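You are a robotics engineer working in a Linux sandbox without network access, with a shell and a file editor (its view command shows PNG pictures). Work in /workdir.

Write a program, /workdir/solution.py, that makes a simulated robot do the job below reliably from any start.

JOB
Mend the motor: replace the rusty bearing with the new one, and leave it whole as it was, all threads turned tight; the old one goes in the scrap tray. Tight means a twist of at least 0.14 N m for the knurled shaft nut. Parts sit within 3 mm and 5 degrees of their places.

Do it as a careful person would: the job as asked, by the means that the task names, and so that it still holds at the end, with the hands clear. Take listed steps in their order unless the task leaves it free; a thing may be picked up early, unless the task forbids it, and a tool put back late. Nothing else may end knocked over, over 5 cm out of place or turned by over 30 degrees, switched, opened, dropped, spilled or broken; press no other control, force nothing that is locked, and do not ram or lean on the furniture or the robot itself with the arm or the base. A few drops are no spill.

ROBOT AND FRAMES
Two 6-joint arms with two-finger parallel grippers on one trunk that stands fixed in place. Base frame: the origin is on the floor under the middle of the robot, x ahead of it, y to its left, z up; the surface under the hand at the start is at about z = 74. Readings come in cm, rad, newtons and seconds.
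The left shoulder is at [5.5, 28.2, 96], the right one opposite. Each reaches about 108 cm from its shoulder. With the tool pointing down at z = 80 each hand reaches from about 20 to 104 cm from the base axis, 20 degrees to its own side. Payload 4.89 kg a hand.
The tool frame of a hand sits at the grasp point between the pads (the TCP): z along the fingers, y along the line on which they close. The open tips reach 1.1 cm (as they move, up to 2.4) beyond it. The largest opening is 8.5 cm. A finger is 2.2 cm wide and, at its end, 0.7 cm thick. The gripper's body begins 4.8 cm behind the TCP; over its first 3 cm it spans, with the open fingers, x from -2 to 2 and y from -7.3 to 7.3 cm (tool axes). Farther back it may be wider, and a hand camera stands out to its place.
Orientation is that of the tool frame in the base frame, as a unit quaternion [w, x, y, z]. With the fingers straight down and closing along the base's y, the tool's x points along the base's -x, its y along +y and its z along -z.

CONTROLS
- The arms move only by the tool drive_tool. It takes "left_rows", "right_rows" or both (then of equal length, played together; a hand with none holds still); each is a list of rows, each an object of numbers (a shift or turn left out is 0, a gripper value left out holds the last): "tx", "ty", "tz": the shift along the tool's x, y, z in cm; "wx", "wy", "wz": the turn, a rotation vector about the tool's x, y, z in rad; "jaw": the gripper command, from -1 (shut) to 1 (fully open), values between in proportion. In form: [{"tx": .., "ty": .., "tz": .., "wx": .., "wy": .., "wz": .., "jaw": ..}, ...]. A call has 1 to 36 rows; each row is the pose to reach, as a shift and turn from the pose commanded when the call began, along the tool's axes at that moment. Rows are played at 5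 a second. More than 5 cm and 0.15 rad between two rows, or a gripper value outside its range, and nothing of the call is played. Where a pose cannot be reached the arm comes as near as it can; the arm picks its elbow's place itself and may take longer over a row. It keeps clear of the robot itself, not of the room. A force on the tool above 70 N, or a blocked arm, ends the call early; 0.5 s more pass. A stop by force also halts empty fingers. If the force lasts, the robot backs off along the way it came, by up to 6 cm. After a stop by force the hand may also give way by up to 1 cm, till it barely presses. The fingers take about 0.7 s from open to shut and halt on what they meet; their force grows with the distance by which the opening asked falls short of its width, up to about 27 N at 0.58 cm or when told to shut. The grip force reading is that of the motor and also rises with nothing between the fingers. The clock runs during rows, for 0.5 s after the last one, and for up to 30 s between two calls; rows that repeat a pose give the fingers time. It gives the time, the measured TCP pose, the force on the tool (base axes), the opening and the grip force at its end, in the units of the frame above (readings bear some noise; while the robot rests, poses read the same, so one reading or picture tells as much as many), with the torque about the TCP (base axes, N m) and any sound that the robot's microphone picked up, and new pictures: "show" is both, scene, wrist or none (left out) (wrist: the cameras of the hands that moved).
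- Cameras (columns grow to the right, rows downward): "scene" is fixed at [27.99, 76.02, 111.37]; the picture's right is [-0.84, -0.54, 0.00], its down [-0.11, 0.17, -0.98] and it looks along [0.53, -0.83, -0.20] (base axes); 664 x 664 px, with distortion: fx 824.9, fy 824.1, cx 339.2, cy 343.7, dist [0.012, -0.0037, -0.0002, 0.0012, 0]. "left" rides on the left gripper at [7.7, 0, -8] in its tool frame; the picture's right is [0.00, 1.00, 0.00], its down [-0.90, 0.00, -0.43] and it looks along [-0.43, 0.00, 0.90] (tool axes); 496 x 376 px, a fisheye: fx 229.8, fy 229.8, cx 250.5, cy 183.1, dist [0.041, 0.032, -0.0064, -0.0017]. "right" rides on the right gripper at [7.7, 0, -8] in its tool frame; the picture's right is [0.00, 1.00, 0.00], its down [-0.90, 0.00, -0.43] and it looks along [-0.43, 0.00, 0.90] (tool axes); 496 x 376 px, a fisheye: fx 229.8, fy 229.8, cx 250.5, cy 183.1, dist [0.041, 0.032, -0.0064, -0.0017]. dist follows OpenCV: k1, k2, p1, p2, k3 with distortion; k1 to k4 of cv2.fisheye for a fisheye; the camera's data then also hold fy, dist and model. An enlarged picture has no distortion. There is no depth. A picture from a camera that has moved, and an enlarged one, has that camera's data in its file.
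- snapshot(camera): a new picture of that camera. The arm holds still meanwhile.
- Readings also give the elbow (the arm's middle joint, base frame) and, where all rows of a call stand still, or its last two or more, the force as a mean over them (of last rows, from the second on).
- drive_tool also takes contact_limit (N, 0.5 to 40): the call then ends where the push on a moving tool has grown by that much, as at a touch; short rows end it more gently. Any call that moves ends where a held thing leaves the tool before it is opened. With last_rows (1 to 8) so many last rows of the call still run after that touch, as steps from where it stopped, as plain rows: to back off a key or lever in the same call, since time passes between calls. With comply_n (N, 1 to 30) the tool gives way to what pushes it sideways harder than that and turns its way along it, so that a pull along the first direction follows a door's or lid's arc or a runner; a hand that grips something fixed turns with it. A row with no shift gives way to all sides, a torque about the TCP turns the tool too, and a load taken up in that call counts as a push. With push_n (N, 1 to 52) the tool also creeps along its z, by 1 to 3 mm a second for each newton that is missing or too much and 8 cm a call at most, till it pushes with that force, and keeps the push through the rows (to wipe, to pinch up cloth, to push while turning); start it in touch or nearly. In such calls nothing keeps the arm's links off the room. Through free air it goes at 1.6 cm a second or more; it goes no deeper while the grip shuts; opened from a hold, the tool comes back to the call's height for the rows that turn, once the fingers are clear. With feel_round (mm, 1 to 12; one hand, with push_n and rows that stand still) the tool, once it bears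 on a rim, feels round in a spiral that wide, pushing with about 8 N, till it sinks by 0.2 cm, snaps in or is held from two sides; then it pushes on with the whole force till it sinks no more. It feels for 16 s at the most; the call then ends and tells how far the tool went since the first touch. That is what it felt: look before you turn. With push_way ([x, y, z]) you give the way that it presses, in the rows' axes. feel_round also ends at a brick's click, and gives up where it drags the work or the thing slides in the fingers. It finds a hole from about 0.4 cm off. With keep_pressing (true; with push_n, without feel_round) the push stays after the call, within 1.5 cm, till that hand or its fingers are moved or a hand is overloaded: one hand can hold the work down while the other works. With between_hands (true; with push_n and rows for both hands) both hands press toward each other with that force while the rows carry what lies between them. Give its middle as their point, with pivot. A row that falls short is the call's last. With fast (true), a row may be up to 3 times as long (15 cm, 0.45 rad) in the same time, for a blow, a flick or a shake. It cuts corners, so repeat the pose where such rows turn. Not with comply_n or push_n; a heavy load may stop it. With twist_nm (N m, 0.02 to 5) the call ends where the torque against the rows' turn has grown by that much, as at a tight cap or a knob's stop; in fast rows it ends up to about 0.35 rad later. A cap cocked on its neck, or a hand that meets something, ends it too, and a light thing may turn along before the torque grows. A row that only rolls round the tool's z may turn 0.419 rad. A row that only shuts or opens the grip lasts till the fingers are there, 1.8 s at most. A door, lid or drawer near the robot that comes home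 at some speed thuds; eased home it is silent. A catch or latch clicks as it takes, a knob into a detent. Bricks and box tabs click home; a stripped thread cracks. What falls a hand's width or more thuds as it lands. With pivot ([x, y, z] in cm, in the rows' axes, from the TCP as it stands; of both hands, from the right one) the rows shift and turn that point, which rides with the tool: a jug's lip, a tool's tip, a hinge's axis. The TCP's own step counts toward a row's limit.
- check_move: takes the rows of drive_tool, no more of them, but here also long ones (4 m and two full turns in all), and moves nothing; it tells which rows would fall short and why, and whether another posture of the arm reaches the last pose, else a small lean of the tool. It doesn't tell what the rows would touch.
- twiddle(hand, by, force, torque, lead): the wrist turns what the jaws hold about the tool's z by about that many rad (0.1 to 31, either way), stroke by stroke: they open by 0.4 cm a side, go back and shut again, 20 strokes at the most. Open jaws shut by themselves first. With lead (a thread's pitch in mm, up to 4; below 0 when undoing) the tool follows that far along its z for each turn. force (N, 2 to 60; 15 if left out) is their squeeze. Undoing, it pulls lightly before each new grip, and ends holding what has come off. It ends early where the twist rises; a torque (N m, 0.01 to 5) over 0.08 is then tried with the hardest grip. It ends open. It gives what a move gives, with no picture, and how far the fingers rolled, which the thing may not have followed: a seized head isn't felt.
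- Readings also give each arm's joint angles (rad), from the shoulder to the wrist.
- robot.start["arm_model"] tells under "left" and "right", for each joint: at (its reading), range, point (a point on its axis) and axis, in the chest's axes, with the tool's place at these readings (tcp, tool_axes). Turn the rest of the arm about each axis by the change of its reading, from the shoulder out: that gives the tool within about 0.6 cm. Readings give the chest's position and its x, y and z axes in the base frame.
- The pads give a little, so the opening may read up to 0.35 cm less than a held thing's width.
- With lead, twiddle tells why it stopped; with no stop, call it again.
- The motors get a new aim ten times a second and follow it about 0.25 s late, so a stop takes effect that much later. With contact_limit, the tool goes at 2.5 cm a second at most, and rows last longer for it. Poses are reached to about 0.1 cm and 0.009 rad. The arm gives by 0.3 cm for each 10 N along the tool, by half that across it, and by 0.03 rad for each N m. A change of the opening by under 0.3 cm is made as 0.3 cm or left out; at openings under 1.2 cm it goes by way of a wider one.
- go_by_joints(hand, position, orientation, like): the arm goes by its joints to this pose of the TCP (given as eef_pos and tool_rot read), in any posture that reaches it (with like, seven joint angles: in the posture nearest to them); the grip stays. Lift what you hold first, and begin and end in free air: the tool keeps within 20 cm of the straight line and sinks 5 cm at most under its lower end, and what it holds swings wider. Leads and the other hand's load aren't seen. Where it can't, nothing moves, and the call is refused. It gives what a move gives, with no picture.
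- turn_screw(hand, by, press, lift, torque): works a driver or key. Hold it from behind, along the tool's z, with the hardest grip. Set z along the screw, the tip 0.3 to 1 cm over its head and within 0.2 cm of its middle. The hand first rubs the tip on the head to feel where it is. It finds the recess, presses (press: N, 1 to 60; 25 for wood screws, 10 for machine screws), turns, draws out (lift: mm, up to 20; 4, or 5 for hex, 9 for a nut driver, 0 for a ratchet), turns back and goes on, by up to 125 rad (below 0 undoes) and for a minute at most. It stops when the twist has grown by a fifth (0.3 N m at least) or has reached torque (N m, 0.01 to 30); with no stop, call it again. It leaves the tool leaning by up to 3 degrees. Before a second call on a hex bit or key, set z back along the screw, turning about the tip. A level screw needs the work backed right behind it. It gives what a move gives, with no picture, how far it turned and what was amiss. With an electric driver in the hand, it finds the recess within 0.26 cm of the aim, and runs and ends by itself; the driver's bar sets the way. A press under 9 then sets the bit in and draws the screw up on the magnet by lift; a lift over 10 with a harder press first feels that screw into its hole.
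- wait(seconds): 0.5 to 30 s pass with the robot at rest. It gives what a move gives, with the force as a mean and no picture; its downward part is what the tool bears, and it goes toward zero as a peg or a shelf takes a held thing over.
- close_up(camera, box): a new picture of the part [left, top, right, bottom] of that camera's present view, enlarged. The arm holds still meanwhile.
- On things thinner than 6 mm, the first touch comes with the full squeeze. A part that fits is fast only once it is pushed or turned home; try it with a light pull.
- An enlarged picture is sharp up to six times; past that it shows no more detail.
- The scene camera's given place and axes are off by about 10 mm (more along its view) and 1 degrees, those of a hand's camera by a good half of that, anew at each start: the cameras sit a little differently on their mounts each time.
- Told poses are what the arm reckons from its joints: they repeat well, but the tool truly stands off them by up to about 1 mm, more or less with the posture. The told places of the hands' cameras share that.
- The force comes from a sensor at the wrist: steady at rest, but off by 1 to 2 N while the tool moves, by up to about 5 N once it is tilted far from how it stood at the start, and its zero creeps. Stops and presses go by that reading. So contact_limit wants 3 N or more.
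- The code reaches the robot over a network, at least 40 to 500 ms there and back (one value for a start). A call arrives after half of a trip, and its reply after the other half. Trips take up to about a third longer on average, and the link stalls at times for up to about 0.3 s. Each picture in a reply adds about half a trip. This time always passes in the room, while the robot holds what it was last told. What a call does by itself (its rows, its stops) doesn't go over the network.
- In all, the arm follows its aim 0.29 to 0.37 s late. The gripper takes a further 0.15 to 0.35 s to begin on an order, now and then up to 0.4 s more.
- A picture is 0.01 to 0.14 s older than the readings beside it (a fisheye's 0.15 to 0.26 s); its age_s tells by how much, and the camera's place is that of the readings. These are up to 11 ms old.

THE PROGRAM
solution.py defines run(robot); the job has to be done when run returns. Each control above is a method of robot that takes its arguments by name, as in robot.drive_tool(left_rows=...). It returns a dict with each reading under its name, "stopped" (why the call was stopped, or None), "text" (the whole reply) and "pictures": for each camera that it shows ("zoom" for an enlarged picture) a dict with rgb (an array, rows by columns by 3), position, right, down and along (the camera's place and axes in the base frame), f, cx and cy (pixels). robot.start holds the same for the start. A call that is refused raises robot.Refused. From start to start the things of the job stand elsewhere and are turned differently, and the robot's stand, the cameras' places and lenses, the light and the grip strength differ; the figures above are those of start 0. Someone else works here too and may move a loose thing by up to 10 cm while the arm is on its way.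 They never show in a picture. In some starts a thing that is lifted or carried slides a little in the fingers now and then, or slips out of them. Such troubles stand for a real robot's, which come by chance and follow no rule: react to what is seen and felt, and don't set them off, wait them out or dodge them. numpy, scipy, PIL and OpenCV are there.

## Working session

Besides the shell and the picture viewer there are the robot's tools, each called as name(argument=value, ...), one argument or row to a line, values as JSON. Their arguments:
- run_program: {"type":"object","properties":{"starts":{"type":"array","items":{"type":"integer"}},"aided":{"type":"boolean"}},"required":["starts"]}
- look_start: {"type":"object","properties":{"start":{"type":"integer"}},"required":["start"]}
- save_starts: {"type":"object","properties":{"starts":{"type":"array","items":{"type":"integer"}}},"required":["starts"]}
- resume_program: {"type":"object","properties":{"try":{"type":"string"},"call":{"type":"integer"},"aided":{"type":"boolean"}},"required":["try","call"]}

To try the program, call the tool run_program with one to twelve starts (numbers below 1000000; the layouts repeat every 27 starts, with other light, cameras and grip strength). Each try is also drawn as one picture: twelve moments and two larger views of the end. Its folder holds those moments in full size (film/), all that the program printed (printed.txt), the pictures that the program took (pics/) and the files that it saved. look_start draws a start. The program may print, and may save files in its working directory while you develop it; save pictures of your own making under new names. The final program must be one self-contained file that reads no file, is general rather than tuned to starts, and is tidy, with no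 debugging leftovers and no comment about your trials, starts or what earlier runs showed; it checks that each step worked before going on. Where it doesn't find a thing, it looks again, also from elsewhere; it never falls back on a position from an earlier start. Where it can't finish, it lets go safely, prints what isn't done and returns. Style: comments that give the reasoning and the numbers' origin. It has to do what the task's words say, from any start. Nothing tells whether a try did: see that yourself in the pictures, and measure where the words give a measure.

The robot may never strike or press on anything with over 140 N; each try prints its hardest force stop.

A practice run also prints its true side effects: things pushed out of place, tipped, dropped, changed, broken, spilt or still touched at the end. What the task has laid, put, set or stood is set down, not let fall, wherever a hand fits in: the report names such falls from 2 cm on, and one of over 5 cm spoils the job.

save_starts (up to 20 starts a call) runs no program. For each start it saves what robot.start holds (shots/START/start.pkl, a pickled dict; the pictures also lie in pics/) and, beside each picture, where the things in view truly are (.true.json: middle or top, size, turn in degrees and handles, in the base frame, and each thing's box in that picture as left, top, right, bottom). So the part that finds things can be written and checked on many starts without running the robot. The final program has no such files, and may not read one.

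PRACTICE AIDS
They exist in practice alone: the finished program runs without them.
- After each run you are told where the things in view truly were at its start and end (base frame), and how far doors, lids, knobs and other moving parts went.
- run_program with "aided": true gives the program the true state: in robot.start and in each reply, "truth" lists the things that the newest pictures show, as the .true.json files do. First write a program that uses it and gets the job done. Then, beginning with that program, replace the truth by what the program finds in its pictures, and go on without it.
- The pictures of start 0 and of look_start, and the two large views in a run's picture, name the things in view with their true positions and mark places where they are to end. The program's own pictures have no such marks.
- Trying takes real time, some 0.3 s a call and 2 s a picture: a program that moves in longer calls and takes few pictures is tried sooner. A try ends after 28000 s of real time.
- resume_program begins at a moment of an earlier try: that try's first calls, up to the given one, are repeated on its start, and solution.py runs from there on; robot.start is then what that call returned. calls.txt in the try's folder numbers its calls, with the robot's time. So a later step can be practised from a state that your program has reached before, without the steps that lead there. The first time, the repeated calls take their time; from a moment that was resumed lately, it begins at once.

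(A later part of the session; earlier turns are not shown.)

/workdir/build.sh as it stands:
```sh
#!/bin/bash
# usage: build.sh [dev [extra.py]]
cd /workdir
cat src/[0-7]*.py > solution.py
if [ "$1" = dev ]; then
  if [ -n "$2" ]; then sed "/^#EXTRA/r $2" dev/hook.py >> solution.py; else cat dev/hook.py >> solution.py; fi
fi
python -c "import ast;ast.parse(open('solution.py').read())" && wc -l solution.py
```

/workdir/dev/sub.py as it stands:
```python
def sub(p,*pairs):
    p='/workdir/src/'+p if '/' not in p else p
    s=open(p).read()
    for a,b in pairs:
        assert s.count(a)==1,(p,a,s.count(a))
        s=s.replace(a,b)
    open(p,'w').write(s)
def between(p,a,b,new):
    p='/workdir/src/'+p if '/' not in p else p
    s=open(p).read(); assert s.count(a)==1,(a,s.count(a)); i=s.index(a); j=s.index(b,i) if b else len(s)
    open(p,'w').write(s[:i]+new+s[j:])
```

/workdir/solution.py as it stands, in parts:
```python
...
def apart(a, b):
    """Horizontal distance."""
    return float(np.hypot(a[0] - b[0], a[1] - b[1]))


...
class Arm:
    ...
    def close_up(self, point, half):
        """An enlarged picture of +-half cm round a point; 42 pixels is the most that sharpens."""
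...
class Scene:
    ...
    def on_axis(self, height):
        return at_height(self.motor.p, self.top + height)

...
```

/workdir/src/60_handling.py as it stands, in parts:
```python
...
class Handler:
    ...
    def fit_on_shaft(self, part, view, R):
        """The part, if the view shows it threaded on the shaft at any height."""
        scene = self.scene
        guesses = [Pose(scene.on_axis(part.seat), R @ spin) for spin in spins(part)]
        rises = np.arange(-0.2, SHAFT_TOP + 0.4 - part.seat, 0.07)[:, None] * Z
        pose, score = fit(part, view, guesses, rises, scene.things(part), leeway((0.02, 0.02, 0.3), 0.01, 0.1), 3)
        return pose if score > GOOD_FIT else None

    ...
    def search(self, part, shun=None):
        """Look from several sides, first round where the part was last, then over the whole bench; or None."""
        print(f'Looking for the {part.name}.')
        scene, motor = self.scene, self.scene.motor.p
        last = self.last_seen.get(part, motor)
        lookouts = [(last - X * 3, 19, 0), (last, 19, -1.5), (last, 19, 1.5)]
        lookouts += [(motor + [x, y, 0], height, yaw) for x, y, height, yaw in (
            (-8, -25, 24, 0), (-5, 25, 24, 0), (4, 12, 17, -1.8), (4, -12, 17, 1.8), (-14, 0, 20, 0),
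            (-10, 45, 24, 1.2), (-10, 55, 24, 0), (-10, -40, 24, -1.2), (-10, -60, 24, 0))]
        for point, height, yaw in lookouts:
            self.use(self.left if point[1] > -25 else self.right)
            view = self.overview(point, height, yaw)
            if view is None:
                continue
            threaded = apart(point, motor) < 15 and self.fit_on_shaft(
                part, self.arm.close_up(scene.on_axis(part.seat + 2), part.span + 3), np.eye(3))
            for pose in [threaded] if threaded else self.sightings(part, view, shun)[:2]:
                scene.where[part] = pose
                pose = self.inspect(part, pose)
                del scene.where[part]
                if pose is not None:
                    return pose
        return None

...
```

```bash
cd /workdir; cat src/30_vision.py src/40_arm.py; cat dev/hook.py
```

```text
# --------------------------------------------------------------------------------------
# Seeing: pictures, colours, and fitting a part's edges to them
# --------------------------------------------------------------------------------------

FAINT = 0.03  # slope of log brightness per pixel that counts as half an edge; grain gives 0.006
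GOOD_FIT, SURE_FIT = 0.52, 0.66  # a true pose scores 0.6 to 0.9, a wrong part or attitude mostly under 0.45
COMPASS = np.array([level(k * np.pi / 8)[:2] for k in range(8)])  # the directions that edges are sorted into


def sample(image, uv, border=cv2.BORDER_CONSTANT):
    """Bilinear look-up at an (n x m x 2) array of pixel positions."""
    uv = np.asarray(uv, np.float32)
    return cv2.remap(image, uv[..., 0], uv[..., 1], cv2.INTER_LINEAR, borderMode=border)


def bench_tone(rgb):
    """Log colour of the teal bench: the white balance and exposure of this camera."""
    tone = np.log(rgb.reshape(-1, 3) + 4.0)
    red, green, blue = tone.T
    teal = (red - green < -0.25) & (np.abs(blue - green) < 0.25) & (green > np.log(60))
    return np.median(tone[teal], axis=0) if teal.mean() > 0.03 else None


def colour_masks(rgb, bench):
    """One mask for each colour.  Measured against the bench, as (log R/G, log B/G): grey is
    (0.43, -0.03), the blues (-0.1, 0.5), the reds (1.3, -0.1), the motor's plate (1.06, -0.37)
    and rust (0.85, -0.33) but darker.  These ratios hardly change in shadow."""
    tone = np.log(rgb + np.float32(4)) - bench.astype(np.float32)
    a, b, light = tone[..., 0] - tone[..., 1], tone[..., 2] - tone[..., 1], tone.mean(-1)
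    return np.stack([
        np.hypot(a, b) < 0.16,
        (b > 0.22) & (a < 0.38),
        (a > 0.8) & (b > -0.23),
        (a > 0.93) & (b <= -0.23),
        (a > 0.58) & (a < 0.98) & (b < -0.14) & (b > -0.5) & (light < -0.3),
        (np.abs(a - 0.43) < 0.13) & (np.abs(b + 0.03) < 0.14)])


def all_round(values, across, allowance):
    """The mean of a value over edge points, held down by the direction that does worst: edges
    that all run one way could be anything's.  For a true pose that is 0.8 of the mean or more."""
    weights = (across @ COMPASS.T) ** 2
    return min(np.mean(values), allowance * np.min(values @ weights / np.maximum(weights.sum(0), 1e-9)))


class View:
    """A picture with its camera, a pinhole unless fisheye coefficients are given."""

    def __init__(self, rgb, pose, f, centre, fisheye, bench, tool, opening):
        self.rgb, self.pose, self.fisheye = rgb, pose, fisheye
        self.f, self.centre = np.array(f, float), np.array(centre, float)
        self.bench, self.tool, self.opening = bench, tool, opening  # the bench's tone; the hand
        self.source, self._tensor = None, None

    def project(self, points):
        c = self.pose.local(points)
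        if self.fisheye is None:
            return c[..., :2] / np.maximum(c[..., 2:], 0.1) * self.f + self.centre
        r = np.maximum(np.hypot(c[..., 0], c[..., 1]), 1e-9)
        angle = np.minimum(np.arctan2(r, c[..., 2]), 1.3)
        bent = angle * np.polyval(np.r_[self.fisheye[::-1], 1], angle ** 2)
        return c[..., :2] * (bent / r)[..., None] * self.f + self.centre

    def shows(self, points):
        """Which points fall inside the picture; a fisheye's corners are dark beyond 58 degrees."""
        if self.source is not None:
            return self.source.shows(points)
        uv = self.project(points)
        inside = np.all((uv > 3) & (uv < np.array(self.rgb.shape[1::-1]) - 4), -1)
        return inside & (unit(points - self.pose.p) @ self.pose.axis > np.cos(np.radians(58)))

    def scale(self, point):
        """Pixels per cm at a point."""
        return self.f[0] / np.linalg.norm(point - self.pose.p)

    def aimed(self, target, half, scale):
        """A pinhole cut-out that looks straight at the target and takes in a ball of radius 'half'."""
        half /= np.sqrt(max(1 - (half / np.linalg.norm(target - self.pose.p)) ** 2, 0.4))
        scale = min(scale, 1.3 * self.scale(target))
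        along = unit(target - self.pose.p)
        right = unit(np.cross(self.pose.R[:, 1], along))
        pose = Pose(self.pose.p, np.c_[right, np.cross(along, right), along])
        f, n = scale * np.linalg.norm(target - self.pose.p), int(half * scale) + 4
        u, v = np.meshgrid(*[np.arange(-n, n + 1) / f] * 2)
        shrink = self.scale(target) / scale
        rgb = cv2.GaussianBlur(self.rgb, (0, 0), 0.4 * shrink) if shrink > 1.3 else self.rgb
        rgb = sample(rgb, self.project(pose(np.dstack([u, v, np.ones_like(u)]))), cv2.BORDER_REPLICATE)
        cut = View(rgb, pose, (f, f), (n, n), None, self.bench, self.tool, self.opening)
        cut.source = self
        return cut

    def edginess(self, uv, across):
        """0 to 1: how clearly an edge runs through each row of pixels, square to its 'across'."""
        if self._tensor is None:
            # Log brightness makes edges in the hand's shadow count like those in the light.
            tone = cv2.GaussianBlur(np.log(self.rgb.astype(np.float32) + 15), (0, 0), 0.9)
            gu, gv = cv2.Sobel(tone, -1, 1, 0, scale=1 / 8), cv2.Sobel(tone, -1, 0, 1, scale=1 / 8)
            self._tensor = np.dstack([(gu * gu).sum(2), (gu * gv).sum(2), (gv * gv).sum(2)])
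        uu, mixed, vv = np.moveaxis(sample(self._tensor, uv), -1, 0)
        a, b = across[:, :1].astype(np.float32), across[:, 1:].astype(np.float32)
        square = np.maximum(a * a * uu + 2 * a * b * mixed + b * b * vv, 0)
        slope = np.maximum(np.sqrt(square) - 1.5 * np.sqrt(np.maximum(uu + vv - square, 0)), 0)
        return slope / (slope + FAINT)

    def past_hand(self, points):
        """Which distant points show beyond the fingertips or between the fingers."""
        eye = self.tool.local(self.pose.p)
        rays = self.tool.local(points) - eye
        near, far = (eye + rays * ((x - eye[0]) / np.minimum(rays[..., :1], -1e-3)) for x in (1.4, -1.4))
        between = (np.abs(far[..., 1]) < self.opening / 2 - 0.5) & (near[..., 2] > -1.5)
        return between | (near[..., 2] > finger_reach(self.opening) + 0.7)

    def visible(self, points, blockers):
        y, z = self.opening / 2 + 0.7, finger_reach(self.opening) - 3
        fingers = [Solid(self.tool * Pose([0, side * y, z]), 1.15, 0.8, 3.05) for side in (-1, 1)]
        return self.shows(points) & ~hidden(points, self.pose.p, fingers + blockers)

    def edges_of(self, part, pose, blockers, count=48):
        """The part's edge points that show here, their pixels and normals, and their share."""
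        points, directions = part.outline(pose, self.pose.p, count)
        keep, uv = self.visible(points, blockers), self.project(points)
        across = unit(self.project(points + 0.01 * directions) - uv)[:, ::-1] * [1, -1]
        return points[keep], uv[keep], across[keep], all_round(keep, across, 2)


def nearest_edges(view, uv, across, reach):
    """Distance in pixels to the best edge within reach along each normal, and its clearness."""
    n = int(np.ceil(reach)) + 1
    steps = np.arange(-n, n + 1.0)
    clear = view.edginess(uv[:, None] + across[:, None] * steps[:, None], across)
    before, here, after = clear[:, :-2], clear[:, 1:-1], clear[:, 2:]
    peak = (here >= before) & (here > after)
    best = np.argmax(peak * here * np.exp(-0.5 * (steps[1:-1] / reach) ** 2), axis=1)
    before, here, after, peak = (a[np.arange(len(uv)), best] for a in (before, here, after, peak))
    fraction = 0.5 * (after - before) / np.maximum(2 * here - before - after, 1e-6)
    return steps[1:-1][best] + np.clip(fraction, -0.5, 0.5), here * peak


def leeway(shift, lean, spin, R=np.eye(3)):
    """Expected deviations of a pose along and about the axes R, as the columns of a matrix."""
    sizes = np.r_[np.broadcast_to(shift, 3), np.broadcast_to(lean, 2), spin]
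    return np.kron(np.eye(2), R) * sizes


def refine(part, pose, views, blockers, play):
    """Slide a pose, within its leeway, till the part's edges lie on those in the views."""
    total = np.zeros(6)
    for reach in (0.25, 0.18, 0.12, 0.08, 0.06, 0.06):
        middle, rows, misses, weights = part.middle(pose), [], [], []
        for view in views:
            points, uv, across, _ = view.edges_of(part, pose, blockers)
            if len(points) < 8:
                continue
            pixels = reach * view.scale(middle)
            miss, clear = nearest_edges(view, uv, across, max(pixels, 1.5))
            pull = np.stack([((view.project(points + 0.01 * e) - uv) * across).sum(1) for e in (X, Y, Z)], 1) / 0.01
            noise = np.hypot(0.5, 0.25 * pixels)
            rows.append(np.c_[pull, np.cross(points - middle, pull)] @ play / noise)
            misses.append(miss / noise)
            weights.append(clear ** 2)
        if not rows:
            break
        rows, misses, weights = map(np.concatenate, (rows, misses, weights))
        step = np.zeros(6)
        for softness in (9, 3, 1.5):  # reweighted, so that stray edges count less and less
            w = weights / (1 + (misses - rows @ step) ** 2 / softness)
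            step = np.linalg.solve(rows.T * w @ rows + np.eye(6), rows.T * w @ misses - total)
        total += step
        move = play @ step
        pose = part.placed(middle + move[:3], turn(move[3:]) @ pose.R)
    return pose


def quality(part, pose, view, blockers):
    """0 to 1: how well edges and colours in the view bear out this pose."""
    points, uv, across, share = view.edges_of(part, pose, blockers, 64)
    if share < 0.3:
        return 0.0
    slack = 0.5 + 0.025 * np.sqrt(part.span / part.radius) * view.scale(pose.p)  # blades are less exact
    miss, clear = nearest_edges(view, uv, across, 2 * slack)
    matched = np.minimum(1.1 * clear, 0.9) * np.exp(-0.5 * (miss / slack) ** 4)
    score = all_round(matched, across, 1.2) * min(1.0, 0.5 + share)
    points, colours = part.patches(pose, view.pose.p)
    keep = view.visible(points, blockers) if len(points) else []
    if np.sum(keep) < 4:
        return 0.85 * score
    masks = colour_masks(sample(view.rgb, view.project(points[keep])[None])[0], view.bench)
    return score * min(1.0, 0.25 + masks[colours[keep], np.arange(keep.sum())].mean())


def best_shifts(part, view, guesses, shifts, blockers):
    """Try each guess at each shift on a coarse cut-out; the guesses at their best, best first."""
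    middle = part.middle(guesses[0]) + shifts.mean(0)
    half = part.span + part.height / 2 + np.linalg.norm(shifts - shifts.mean(0), axis=1).max()
    cut = view.aimed(middle, 1.15 * half, 14 / np.sqrt(part.radius))
    size = len(cut.rgb)
    pixels = np.dstack(np.meshgrid(np.arange(size), np.arange(size)))
    edges = np.stack([cv2.dilate(cut.edginess(pixels, way[None]), np.ones((2, 2))) for way in COMPASS]) ** 2
    colours = colour_masks(cut.rgb, cut.bench)
    moves = (shifts @ cut.pose.R).astype(np.float32)

    def mean_at(maps, layers, points):
        c = cut.pose.local(points).astype(np.float32)
        zoom = np.float32(cut.f[0]) / (c[:, 2:] + moves[:, 2])
        u, v = (np.clip((c[:, i:i + 1] + moves[:, i]) * zoom + size / 2, 0, size - 1).astype(np.int32) for i in (0, 1))
        return maps[layers[:, None], v, u].mean(0)

    found = []
    for guess in guesses:
        points, _, across, share = cut.edges_of(part, guess, blockers, 24)
        if share < 0.25:
            continue
        score = mean_at(edges, np.abs(across @ COMPASS.T).argmax(1), points)
        points, wanted = part.patches(guess, cut.pose.p)
        score *= 0.5 + mean_at(colours, wanted, points) if len(points) > 3 else 1.1
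        found.append((score.max(), guess.shifted(shifts[score.argmax()])))
    return [pose for _, pose in sorted(found, key=lambda entry: -entry[0])]


def fit(part, view, guesses, shifts, blockers, play, tries=5):
    """The pose near one of the guesses that fits the view best, and its quality."""
    best = (None, 0.0)
    for pose in best_shifts(part, view, guesses, shifts, blockers)[:tries]:
        cut = view.aimed(part.middle(pose), part.span + part.height / 2 + 0.8, 40 / np.sqrt(part.span))
        pose = refine(part, pose, [cut], blockers, play)
        best = max(best, (pose, quality(part, pose, cut, blockers)), key=lambda entry: entry[1])
    return best


def fit_uncalibrated(part, view, pose, radius):
    """As fit, for a camera that may truly be nearer or farther by four times its usual error."""
    ray = unit(view.pose.p - part.middle(pose))
    guesses = [pose.shifted(ray * depth) for depth in np.arange(-4, 5) * 0.6]
    return fit(part, view, guesses, disc(radius, 0.13), [], leeway(1.0, 0.02, 0.02))


def spins(part):
    """Turns about the bore, close enough together that one of them nearly fits."""
    count = int(np.ceil(part.period * part.span / 0.6)) or 1
    return [turn(Z * wrap(k * part.period / count, part.period or 1)) for k in range(count)]


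def attitudes(part):
    """The ways in which a fallen part may lie."""
    if part is PROPELLER:
        leans = [turn(Y * a) for a in (0, 0.2, -0.2, 0.45, -0.45, 0.75, -0.75)] + [turn(X * np.pi / 2)]
        return [spin @ lean for lean in leans for spin in spins(part)]
    ways = spins(part) + ([] if part.reversible else [turn(X * np.pi)])
    for lean in (0.45, 0.9, 1.25, np.pi / 2) + (() if part.reversible else (1.85, 2.25, 2.7)):
        count = int(10 + 14 * np.sin(lean) ** 4)
        ways += [turn(Z * 2 * np.pi * k / count) @ turn(Y * lean) @ spin
                 for k in range(count) for spin in spins(part)[::2]]
    return ways


# --------------------------------------------------------------------------------------
# An arm with its hand and camera
# --------------------------------------------------------------------------------------

OPEN = 8.5


class Mishap(Exception):
    """A step went wrong; look again and have another go."""


class Stuck(Exception):
    """The job cannot go on."""


def hand_balls(opening):
    """Centres and radii of balls, in the tool frame, that stand for the hand."""
    y, tip = opening / 2, finger_reach(opening)
    finger = [(x, y + out, tip - back, 0) for x in (-1.1, 0, 1.1) for out in (0, 0.75) for back in (0, 0.9, 1.8, 2.7)]
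    finger += [(0, y + 1.2, tip - 2.9, 1.2), (0, y + 1.7, tip - 4.7, 1.5), (0, 4 + 0.16 * opening, -5.5, 2), (0, 2, -6.8, 2.1)]
    body = [(0, 0, -11, 4.2), (0, 0, -15.5, 4.5), (0, 0, -20, 4.8), (8.5, 0, -9.8, 3.1), (5, 0, -12, 2.2), (-4.2, 0, -12, 2.4)]
    balls = np.vstack([finger, np.multiply(finger, [1, -1, 1, 1]), body])
    return balls[:, :3], balls[:, 3]


def camera_pose(picture):
    return Pose(picture['position'], np.c_[picture['right'], picture['down'], picture['along']])


class Arm:
    def __init__(self, robot, side):
        self.robot, self.side = robot, side
        self.read(robot.start)
        self.lens = robot.start['pictures'][side]
        self.mount = self.pose.inverse() * camera_pose(self.lens)  # as told
        self.fix = Pose(np.zeros(3))  # from the told camera to the true one
        self.calibrated, self.bench_tone = False, None
        self.asked = OPEN
        self.load, self.held = None, None  # the part in the fingers and its pose in the tool frame

        # The lengths of the arm, from the model.  The wrist's middle lies 'stem' behind the
        # TCP and 'aside' off the plane in which the arm folds; 'link' joins it to the forearm.
        model = robot.start['arm_model'][side]
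        joints = np.array(model['point']) + robot.start['chest position']
        across, fold = np.array(model['axis'][1]), np.diff(joints[[1, 3, 4]], axis=0)
        self.base = joints[0]
        self.stem = (self.pose.p - joints[5]) @ self.pose.axis
        wrist = self.pose(-Z * self.stem)
        self.aside, self.link = (wrist - self.base) @ across, np.linalg.norm(wrist - joints[5])
        self.length = np.linalg.norm(np.cross(fold, across), axis=1).sum()

    def read(self, reply):
        w, x, y, z = reply[self.side + '_tool_rot']
        self.pose = Pose(reply[self.side + '_eef_pos'], Rotation.from_quat([x, y, z, w]).as_matrix())
        self.opening = reply[self.side + '_gripper_width']
        self.twist = reply[self.side + '_torque'][2]
        self.text = reply['text']

    @property
    def yaw(self):
        return angles_of(self.pose.R)[0]

    # What the arm can do, and the room it takes

    def wrist(self, pose):
        """The wrist's middle, the two ends of its cross piece, and the last joint's angle."""
        middle = pose(-Z * self.stem)
        out = max(apart(middle, self.base), 2 * abs(self.aside))
        across = level(heading(middle - self.base) - np.arcsin(self.aside / out) + np.pi / 2)
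        link = unit(np.cross(pose.axis, across))
        inner = middle - self.link * link
        return middle, inner, inner - self.aside * across, np.arctan2(link @ pose.R[:, 1], -link @ pose.R[:, 0])

    def reaches(self, pose):
        *_, forearm, roll = self.wrist(pose)
        return np.linalg.norm(forearm - self.base) < self.length - 0.5 and abs(roll) < 2.85

    def clearance(self, pose, opening, solids, shifts=np.zeros((1, 3)), extra=()):
        """For each shift of the pose, the least gap from the solids to hand, wrist and extra points."""
        centres, radii = hand_balls(opening)
        *wrist, _ = self.wrist(pose)
        wrist += [wrist[2] + unit(self.base - wrist[2]) * along for along in (10, 20)]
        centres = np.vstack([pose(np.vstack([centres, *extra])), wrist])
        radii = np.r_[radii, np.zeros(len(extra)), [6.0] * len(wrist)]
        return (gap(centres + np.asarray(shifts)[:, None], solids) - radii).min(1)

    def load_hull(self):
        """The load's points in the tool frame: as it is, and slid out to the very fingertips."""
        if self.load is None:
            return ()
        points = self.held(self.load.hull())
        slide = finger_reach(self.opening) - self.load.middle(self.held)[2] + self.load.sag(self.held.R)
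        return np.vstack([points, points + Z * max(slide, 0)])

    # Moving

    def drive(self, rows, **options):
        """One call; true if it ran to its end."""
        reply = self.robot.drive_tool(**{self.side + '_rows': rows}, **options)
        self.read(reply)
        if self.load is not None and ('left the tool' in str(reply['stopped']) or self.empty):
            raise Mishap(f'the {self.load.name} slipped out of the fingers')
        return not reply['stopped']

    @property
    def empty(self):
        """Nothing keeps the fingers from the opening that was asked."""
        return self.opening < self.asked + 0.15

    def follow(self, goals, step=2.5, **options):
        """Go through the poses on straight lines; true if nothing stopped the hand."""
        path = [self.pose]
        for goal in goals:
            last = path[-1]
            shift, swing = goal.p - last.p, Rotation.from_matrix(goal.R @ last.R.T).as_rotvec()
            n = int(np.ceil(max(np.linalg.norm(shift) / step, np.linalg.norm(swing) / 0.12) - 0.01))
            path += [Pose(last.p + shift * k / n, turn(swing * k / n) @ last.R) for k in range(1, n + 1)]
        for first in range(1, len(path), 23):  # 23 rows turn less than half a turn
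            steps = [self.pose.inverse() * pose for pose in path[first:first + 23]]
            rows = [dict(zip(('tx', 'ty', 'tz', 'wx', 'wy', 'wz'),
                             np.r_[s.p, Rotation.from_matrix(s.R).as_rotvec()].tolist())) for s in steps]
            if not self.drive(rows + rows[-1:], **options):  # the repeat lets the arm settle
                return False
            miss = self.pose.inverse() * path[first + len(rows) - 1]
            if np.linalg.norm(miss.p) > 1 or Rotation.from_matrix(miss.R).magnitude() > 0.05:
                return False  # out of reach
        return True

    def shift(self, by, **options):
        return self.follow([self.pose.shifted(by)], **options)

    def lower(self, drop):
        """Go down till the hand bears on something about 'drop' below; true if it does.

        A stop takes effect 0.3 s late, so the last 0.5 cm are taken at 0.5 cm a second.
        """
        bottom = self.pose.shifted(-Z * drop)
        if drop > 0.5 and not self.follow([bottom.shifted(Z * 0.5)], contact_limit=5):
            return True
        return not self.follow([bottom.shifted(-Z * 0.8)], step=0.1, contact_limit=3)

    def roll(self, angle, step=0.41, sink=0.0, **options):
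        """Sink along the tool's z, then roll about it; above 0 is clockwise, seen from above."""
        n = int(np.ceil(abs(angle) / step))
        rows = [{'tz': float(sink), 'wz': float(angle * k / n)} for k in range(0 if sink else 1, n + 1)]
        return self.drive(rows, **options)

    def grip(self, opening):
        opening = float(np.clip(opening, 0, OPEN))
        if abs(opening - self.asked) > 0.05:
            self.asked = opening
            self.drive([{'jaw': 2 * opening / OPEN - 1}])

    def release(self, spare=1.2):
        self.load = None
        self.grip(self.opening + spare)

    # Looking

    def camera(self, tool):
        return tool * self.mount * self.fix

    def view_of(self, picture, pose):
        f = picture['f'], picture.get('fy', picture['f'])
        fisheye = picture['dist'] if picture.get('model') == 'fisheye' else None
        return View(picture['rgb'], pose, f, (picture['cx'], picture['cy']), fisheye,
                    self.bench_tone, self.pose, self.opening)

    def snapshot(self):
        picture = self.robot.snapshot(camera=self.side)['pictures'][self.side]
        if self.bench_tone is None:
            self.bench_tone = bench_tone(picture['rgb'])
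        return self.view_of(picture, camera_pose(picture) * self.fix)

    def close_up(self, point, half):
        """An enlarged picture of +-half cm round a point; 42 pixels is the most that sharpens."""
        whole = self.view_of(self.lens, self.camera(self.pose))
        size = np.array(whole.rgb.shape[1::-1])
        pixels = int(np.clip(whole.f[0] * np.arctan(half * whole.scale(point) / whole.f[0]), 42, size.min() / 2 - 1))
        u, v = np.clip(whole.project(point), pixels, size - pixels).astype(int).tolist()
        box = [u - pixels, v - pixels, u + pixels, v + pixels]
        picture = self.robot.close_up(camera=self.side, box=box)['pictures']['zoom']
        return self.view_of(picture, camera_pose(picture) * self.fix)


# ---- dev hook ----
import sys as _sys, time as _time, traceback as _tb, pickle as _pk
np.set_printoptions(precision=2, suppress=True, linewidth=200)
_LOG = open('log.txt', 'w')
_S = dict(n=0, truth={}, clock=0, views=[])
_NAMES = {'shaft nut': 'knurled shaft nut', 'propeller': 'long propeller'}
def _log(*a):
    print(*a, file=_LOG, flush=True)
_print = print
def print(*a, **k):
    if 'file' in k or not str(a[0]).startswith(('Done', 'Looking')): _print(*a, **k)
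    if 'file' not in k: _log('>>>>', *a)
def _stack():
    names = [f.name for f in _tb.extract_stack() if f.name not in ('call', '_stack', 'run', '_run', 'persist', 'drive', 'follow', 'wrapped', '<module>', '_run_code', '_run_module_as_main', '_drop_drive')]
    return '/'.join(names[-3:])
class _Proxy:
    def __init__(s, robot):
        s._r = robot; s.start = robot.start; s.Refused = robot.Refused
        for t in robot.start.get('truth') or []: _S['truth'][t['name']] = t
    def __getattr__(s, name):
        def call(**kw):
            r = getattr(s._r, name)(**kw)
            _S['n'] += 1; _S['clock'] = r.get('clock', _S['clock'])
            side = 'right' if 'right_rows' in kw or kw.get('camera') == 'right' else 'left'
            if r.get('truth') and r.get('pictures'):
                _S['truth'] = {t['name']: t for t in r['truth']}
            if side + '_tool_rot' not in r:
                _log(f"{_S['n']} {side[0]} {_stack()} {name}", r['text'][:200] if _S['n'] < 5 else ''); return r
            w, x, y, z = r[side + '_tool_rot']
            ang = angles_of(Rotation.from_quat([x, y, z, w]).as_matrix())
            o = {k: v for k, v in kw.items() if not k.endswith('rows') and k not in ('push_way', 'camera', 'box')}
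            heard = r['text'].partition('heard')[2].split('\n')[0][:40]
            extra = ('REACH ' if 'out of reach' in r['text'] else '') + (str(r['stopped'])[:70] if r['stopped'] else '') + (' HEARD' + heard if heard else '')
            _log(f"{_S['n']} [{r['clock']:.0f}] {side[0]} {_stack()} {'' if name == 'drive_tool' else name} n{len(kw.get(side + '_rows', []))} {o or ''} p{np.array(r[side + '_eef_pos'])} a{ang} f{np.round(r[side + '_ft_force'])} t{r[side + '_torque'][2]} w{r[side + '_gripper_width']} g{r[side + '_gripper_force']} {extra}")
            return r
        return call
def _cmp(part, pose):
    t = _S['truth'].get(_NAMES.get(part.name, part.name))
    if pose is None: return f"None true {t and t['centre']} tilt {t and t['tilt']}"
    out = f"mid {part.middle(pose)} lean {np.degrees(pose.lean):.0f} yaw {np.degrees(heading(pose.R[:, 0])):.1f}"
    if t: out += f" ERR {part.middle(pose) - t['centre']} ttilt {t['tilt']} tyaw {t['yaw']}"
    return out
def _wrap(cls, name, after):
    f = getattr(cls, name)
    def wrapped(self, *a, **k):
        t0 = _time.process_time(); r = f(self, *a, **k)
        _log(f'   # {name} {_time.process_time() - t0:.1f}s', after(self, r, *a)); return r
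    setattr(cls, name, wrapped)
_fit = fit
def fit(part, view, *a, **k):
    pose, score = _fit(part, view, *a, **k)
    _log(f'      fit {part.name} n{len(a[0])} q{score:.2f}', '' if pose is None else f'{part.middle(pose)} lean {np.degrees(pose.lean):.0f}')
    return pose, score
_wrap(Handler, 'inspect', lambda s, r, part, pose: part.name + ' ' + _cmp(part, r))
_wrap(Handler, 'calibrate', lambda s, r, part, pose: f'{_cmp(part, r)} fix {s.arm.fix.p} {Rotation.from_matrix(s.arm.fix.R).as_rotvec() * 57.3}')
_wrap(Handler, 'check_load', lambda s, r: f'{r is not None} held {s.arm.held.p} ' + _cmp(s.arm.load, s.arm.pose * s.arm.held))
_wrap(Handler, 'plan_rest', lambda s, r, *a: r and f'{r.p} {angles_of(r.R)}')
_wrap(Handler, 'plan_grasp', lambda s, r, *a: f'{r[0].p} {angles_of(r[0].R)} {r[1:]}')
_wrap(Scene, 'learn', lambda s, r, v: f"tray {s.tray and (s.tray.p, round(np.degrees(heading(s.tray.R[:, 0]))))} true {[(t['centre'], t['yaw']) for t in _S['truth'].values() if t['name'] == 'scrap tray']}")
_wrap(Scene, 'find_leaflet', lambda s, r: f"{s.leaflet and (s.leaflet.p, round(np.degrees(heading(s.leaflet.R[:, 0]))))} true {[(t['centre'], t['yaw']) for t in _S['truth'].values() if t['name'] == 'motor leaflet']}")
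_wrap(Scene, 'find_plate', lambda s, r, v: r and r.p)
_wrap(Scene, 'suspects', lambda s, r, *a: np.round(r, 1).tolist())
_wrap(Repair, 'feel_bench', lambda s, r: s.scene.top)
_view_of = Arm.view_of
def _vo(self, picture, pose):
    v = _view_of(self, picture, pose)
    if picture is not self.lens:
        _S['views'].append(dict(n=_S['n'], png=cv2.imencode('.jpg', v.rgb, [cv2.IMWRITE_JPEG_QUALITY, 96])[1], p=pose.p, R=pose.R, f=v.f, c=v.centre, fish=v.fisheye, bench=v.bench, tp=v.tool.p, tR=v.tool.R, w=v.opening, truth=dict(_S['truth'])))
    return v
Arm.view_of = _vo
#EXTRA
_run = run
def run(robot):
    t0 = _time.time()
    try:
        _run(_Proxy(robot))
    except Exception:
        _log(_tb.format_exc()); _print(_tb.format_exc()[-350:])
    finally:
        _pk.dump(_S['views'], open('views.pkl', 'wb'))
        _print('calls', _S['n'], 'clock', _S['clock'], 'real', round(_time.time() - t0))
```

```bash
cd /workdir; python - <<'E'
import sys; sys.path.insert(0,'dev')
from sub import sub
sub('src/60_handling.py', ("""            threaded = apart(point, motor) < 15 and self.fit_on_shaft(
                part, self.arm.close_up(scene.on_axis(part.seat + 2), part.span + 3), np.eye(3))
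""", """            # A part that has gone missing may have dropped onto the shaft.
            threaded = part in self.last_seen and apart(point, motor) < 15 and self.fit_on_shaft(
                part, self.arm.close_up(scene.on_axis(part.seat + 2), part.span + 3), np.eye(3))
"""))
E
grep -n "threaded" src/60_handling.py; ./build.sh dev; python -c "import pyflakes" 2>&1; python -m pyflakes solution.py 2>&1 | head
```

```text
144:        """The part, if the view shows it threaded on the shaft at any height."""
233:            threaded = part in self.last_seen and apart(point, motor) < 15 and self.fit_on_shaft(
235:            for pose in [threaded] if threaded else self.sightings(part, view, shun)[:2]:
1827 solution.py
Traceback (most recent call last):
  File "<string>", line 1, in <module>
    import pyflakes
ModuleNotFoundError: No module named 'pyflakes'
python3.13: No module named pyflakes
```

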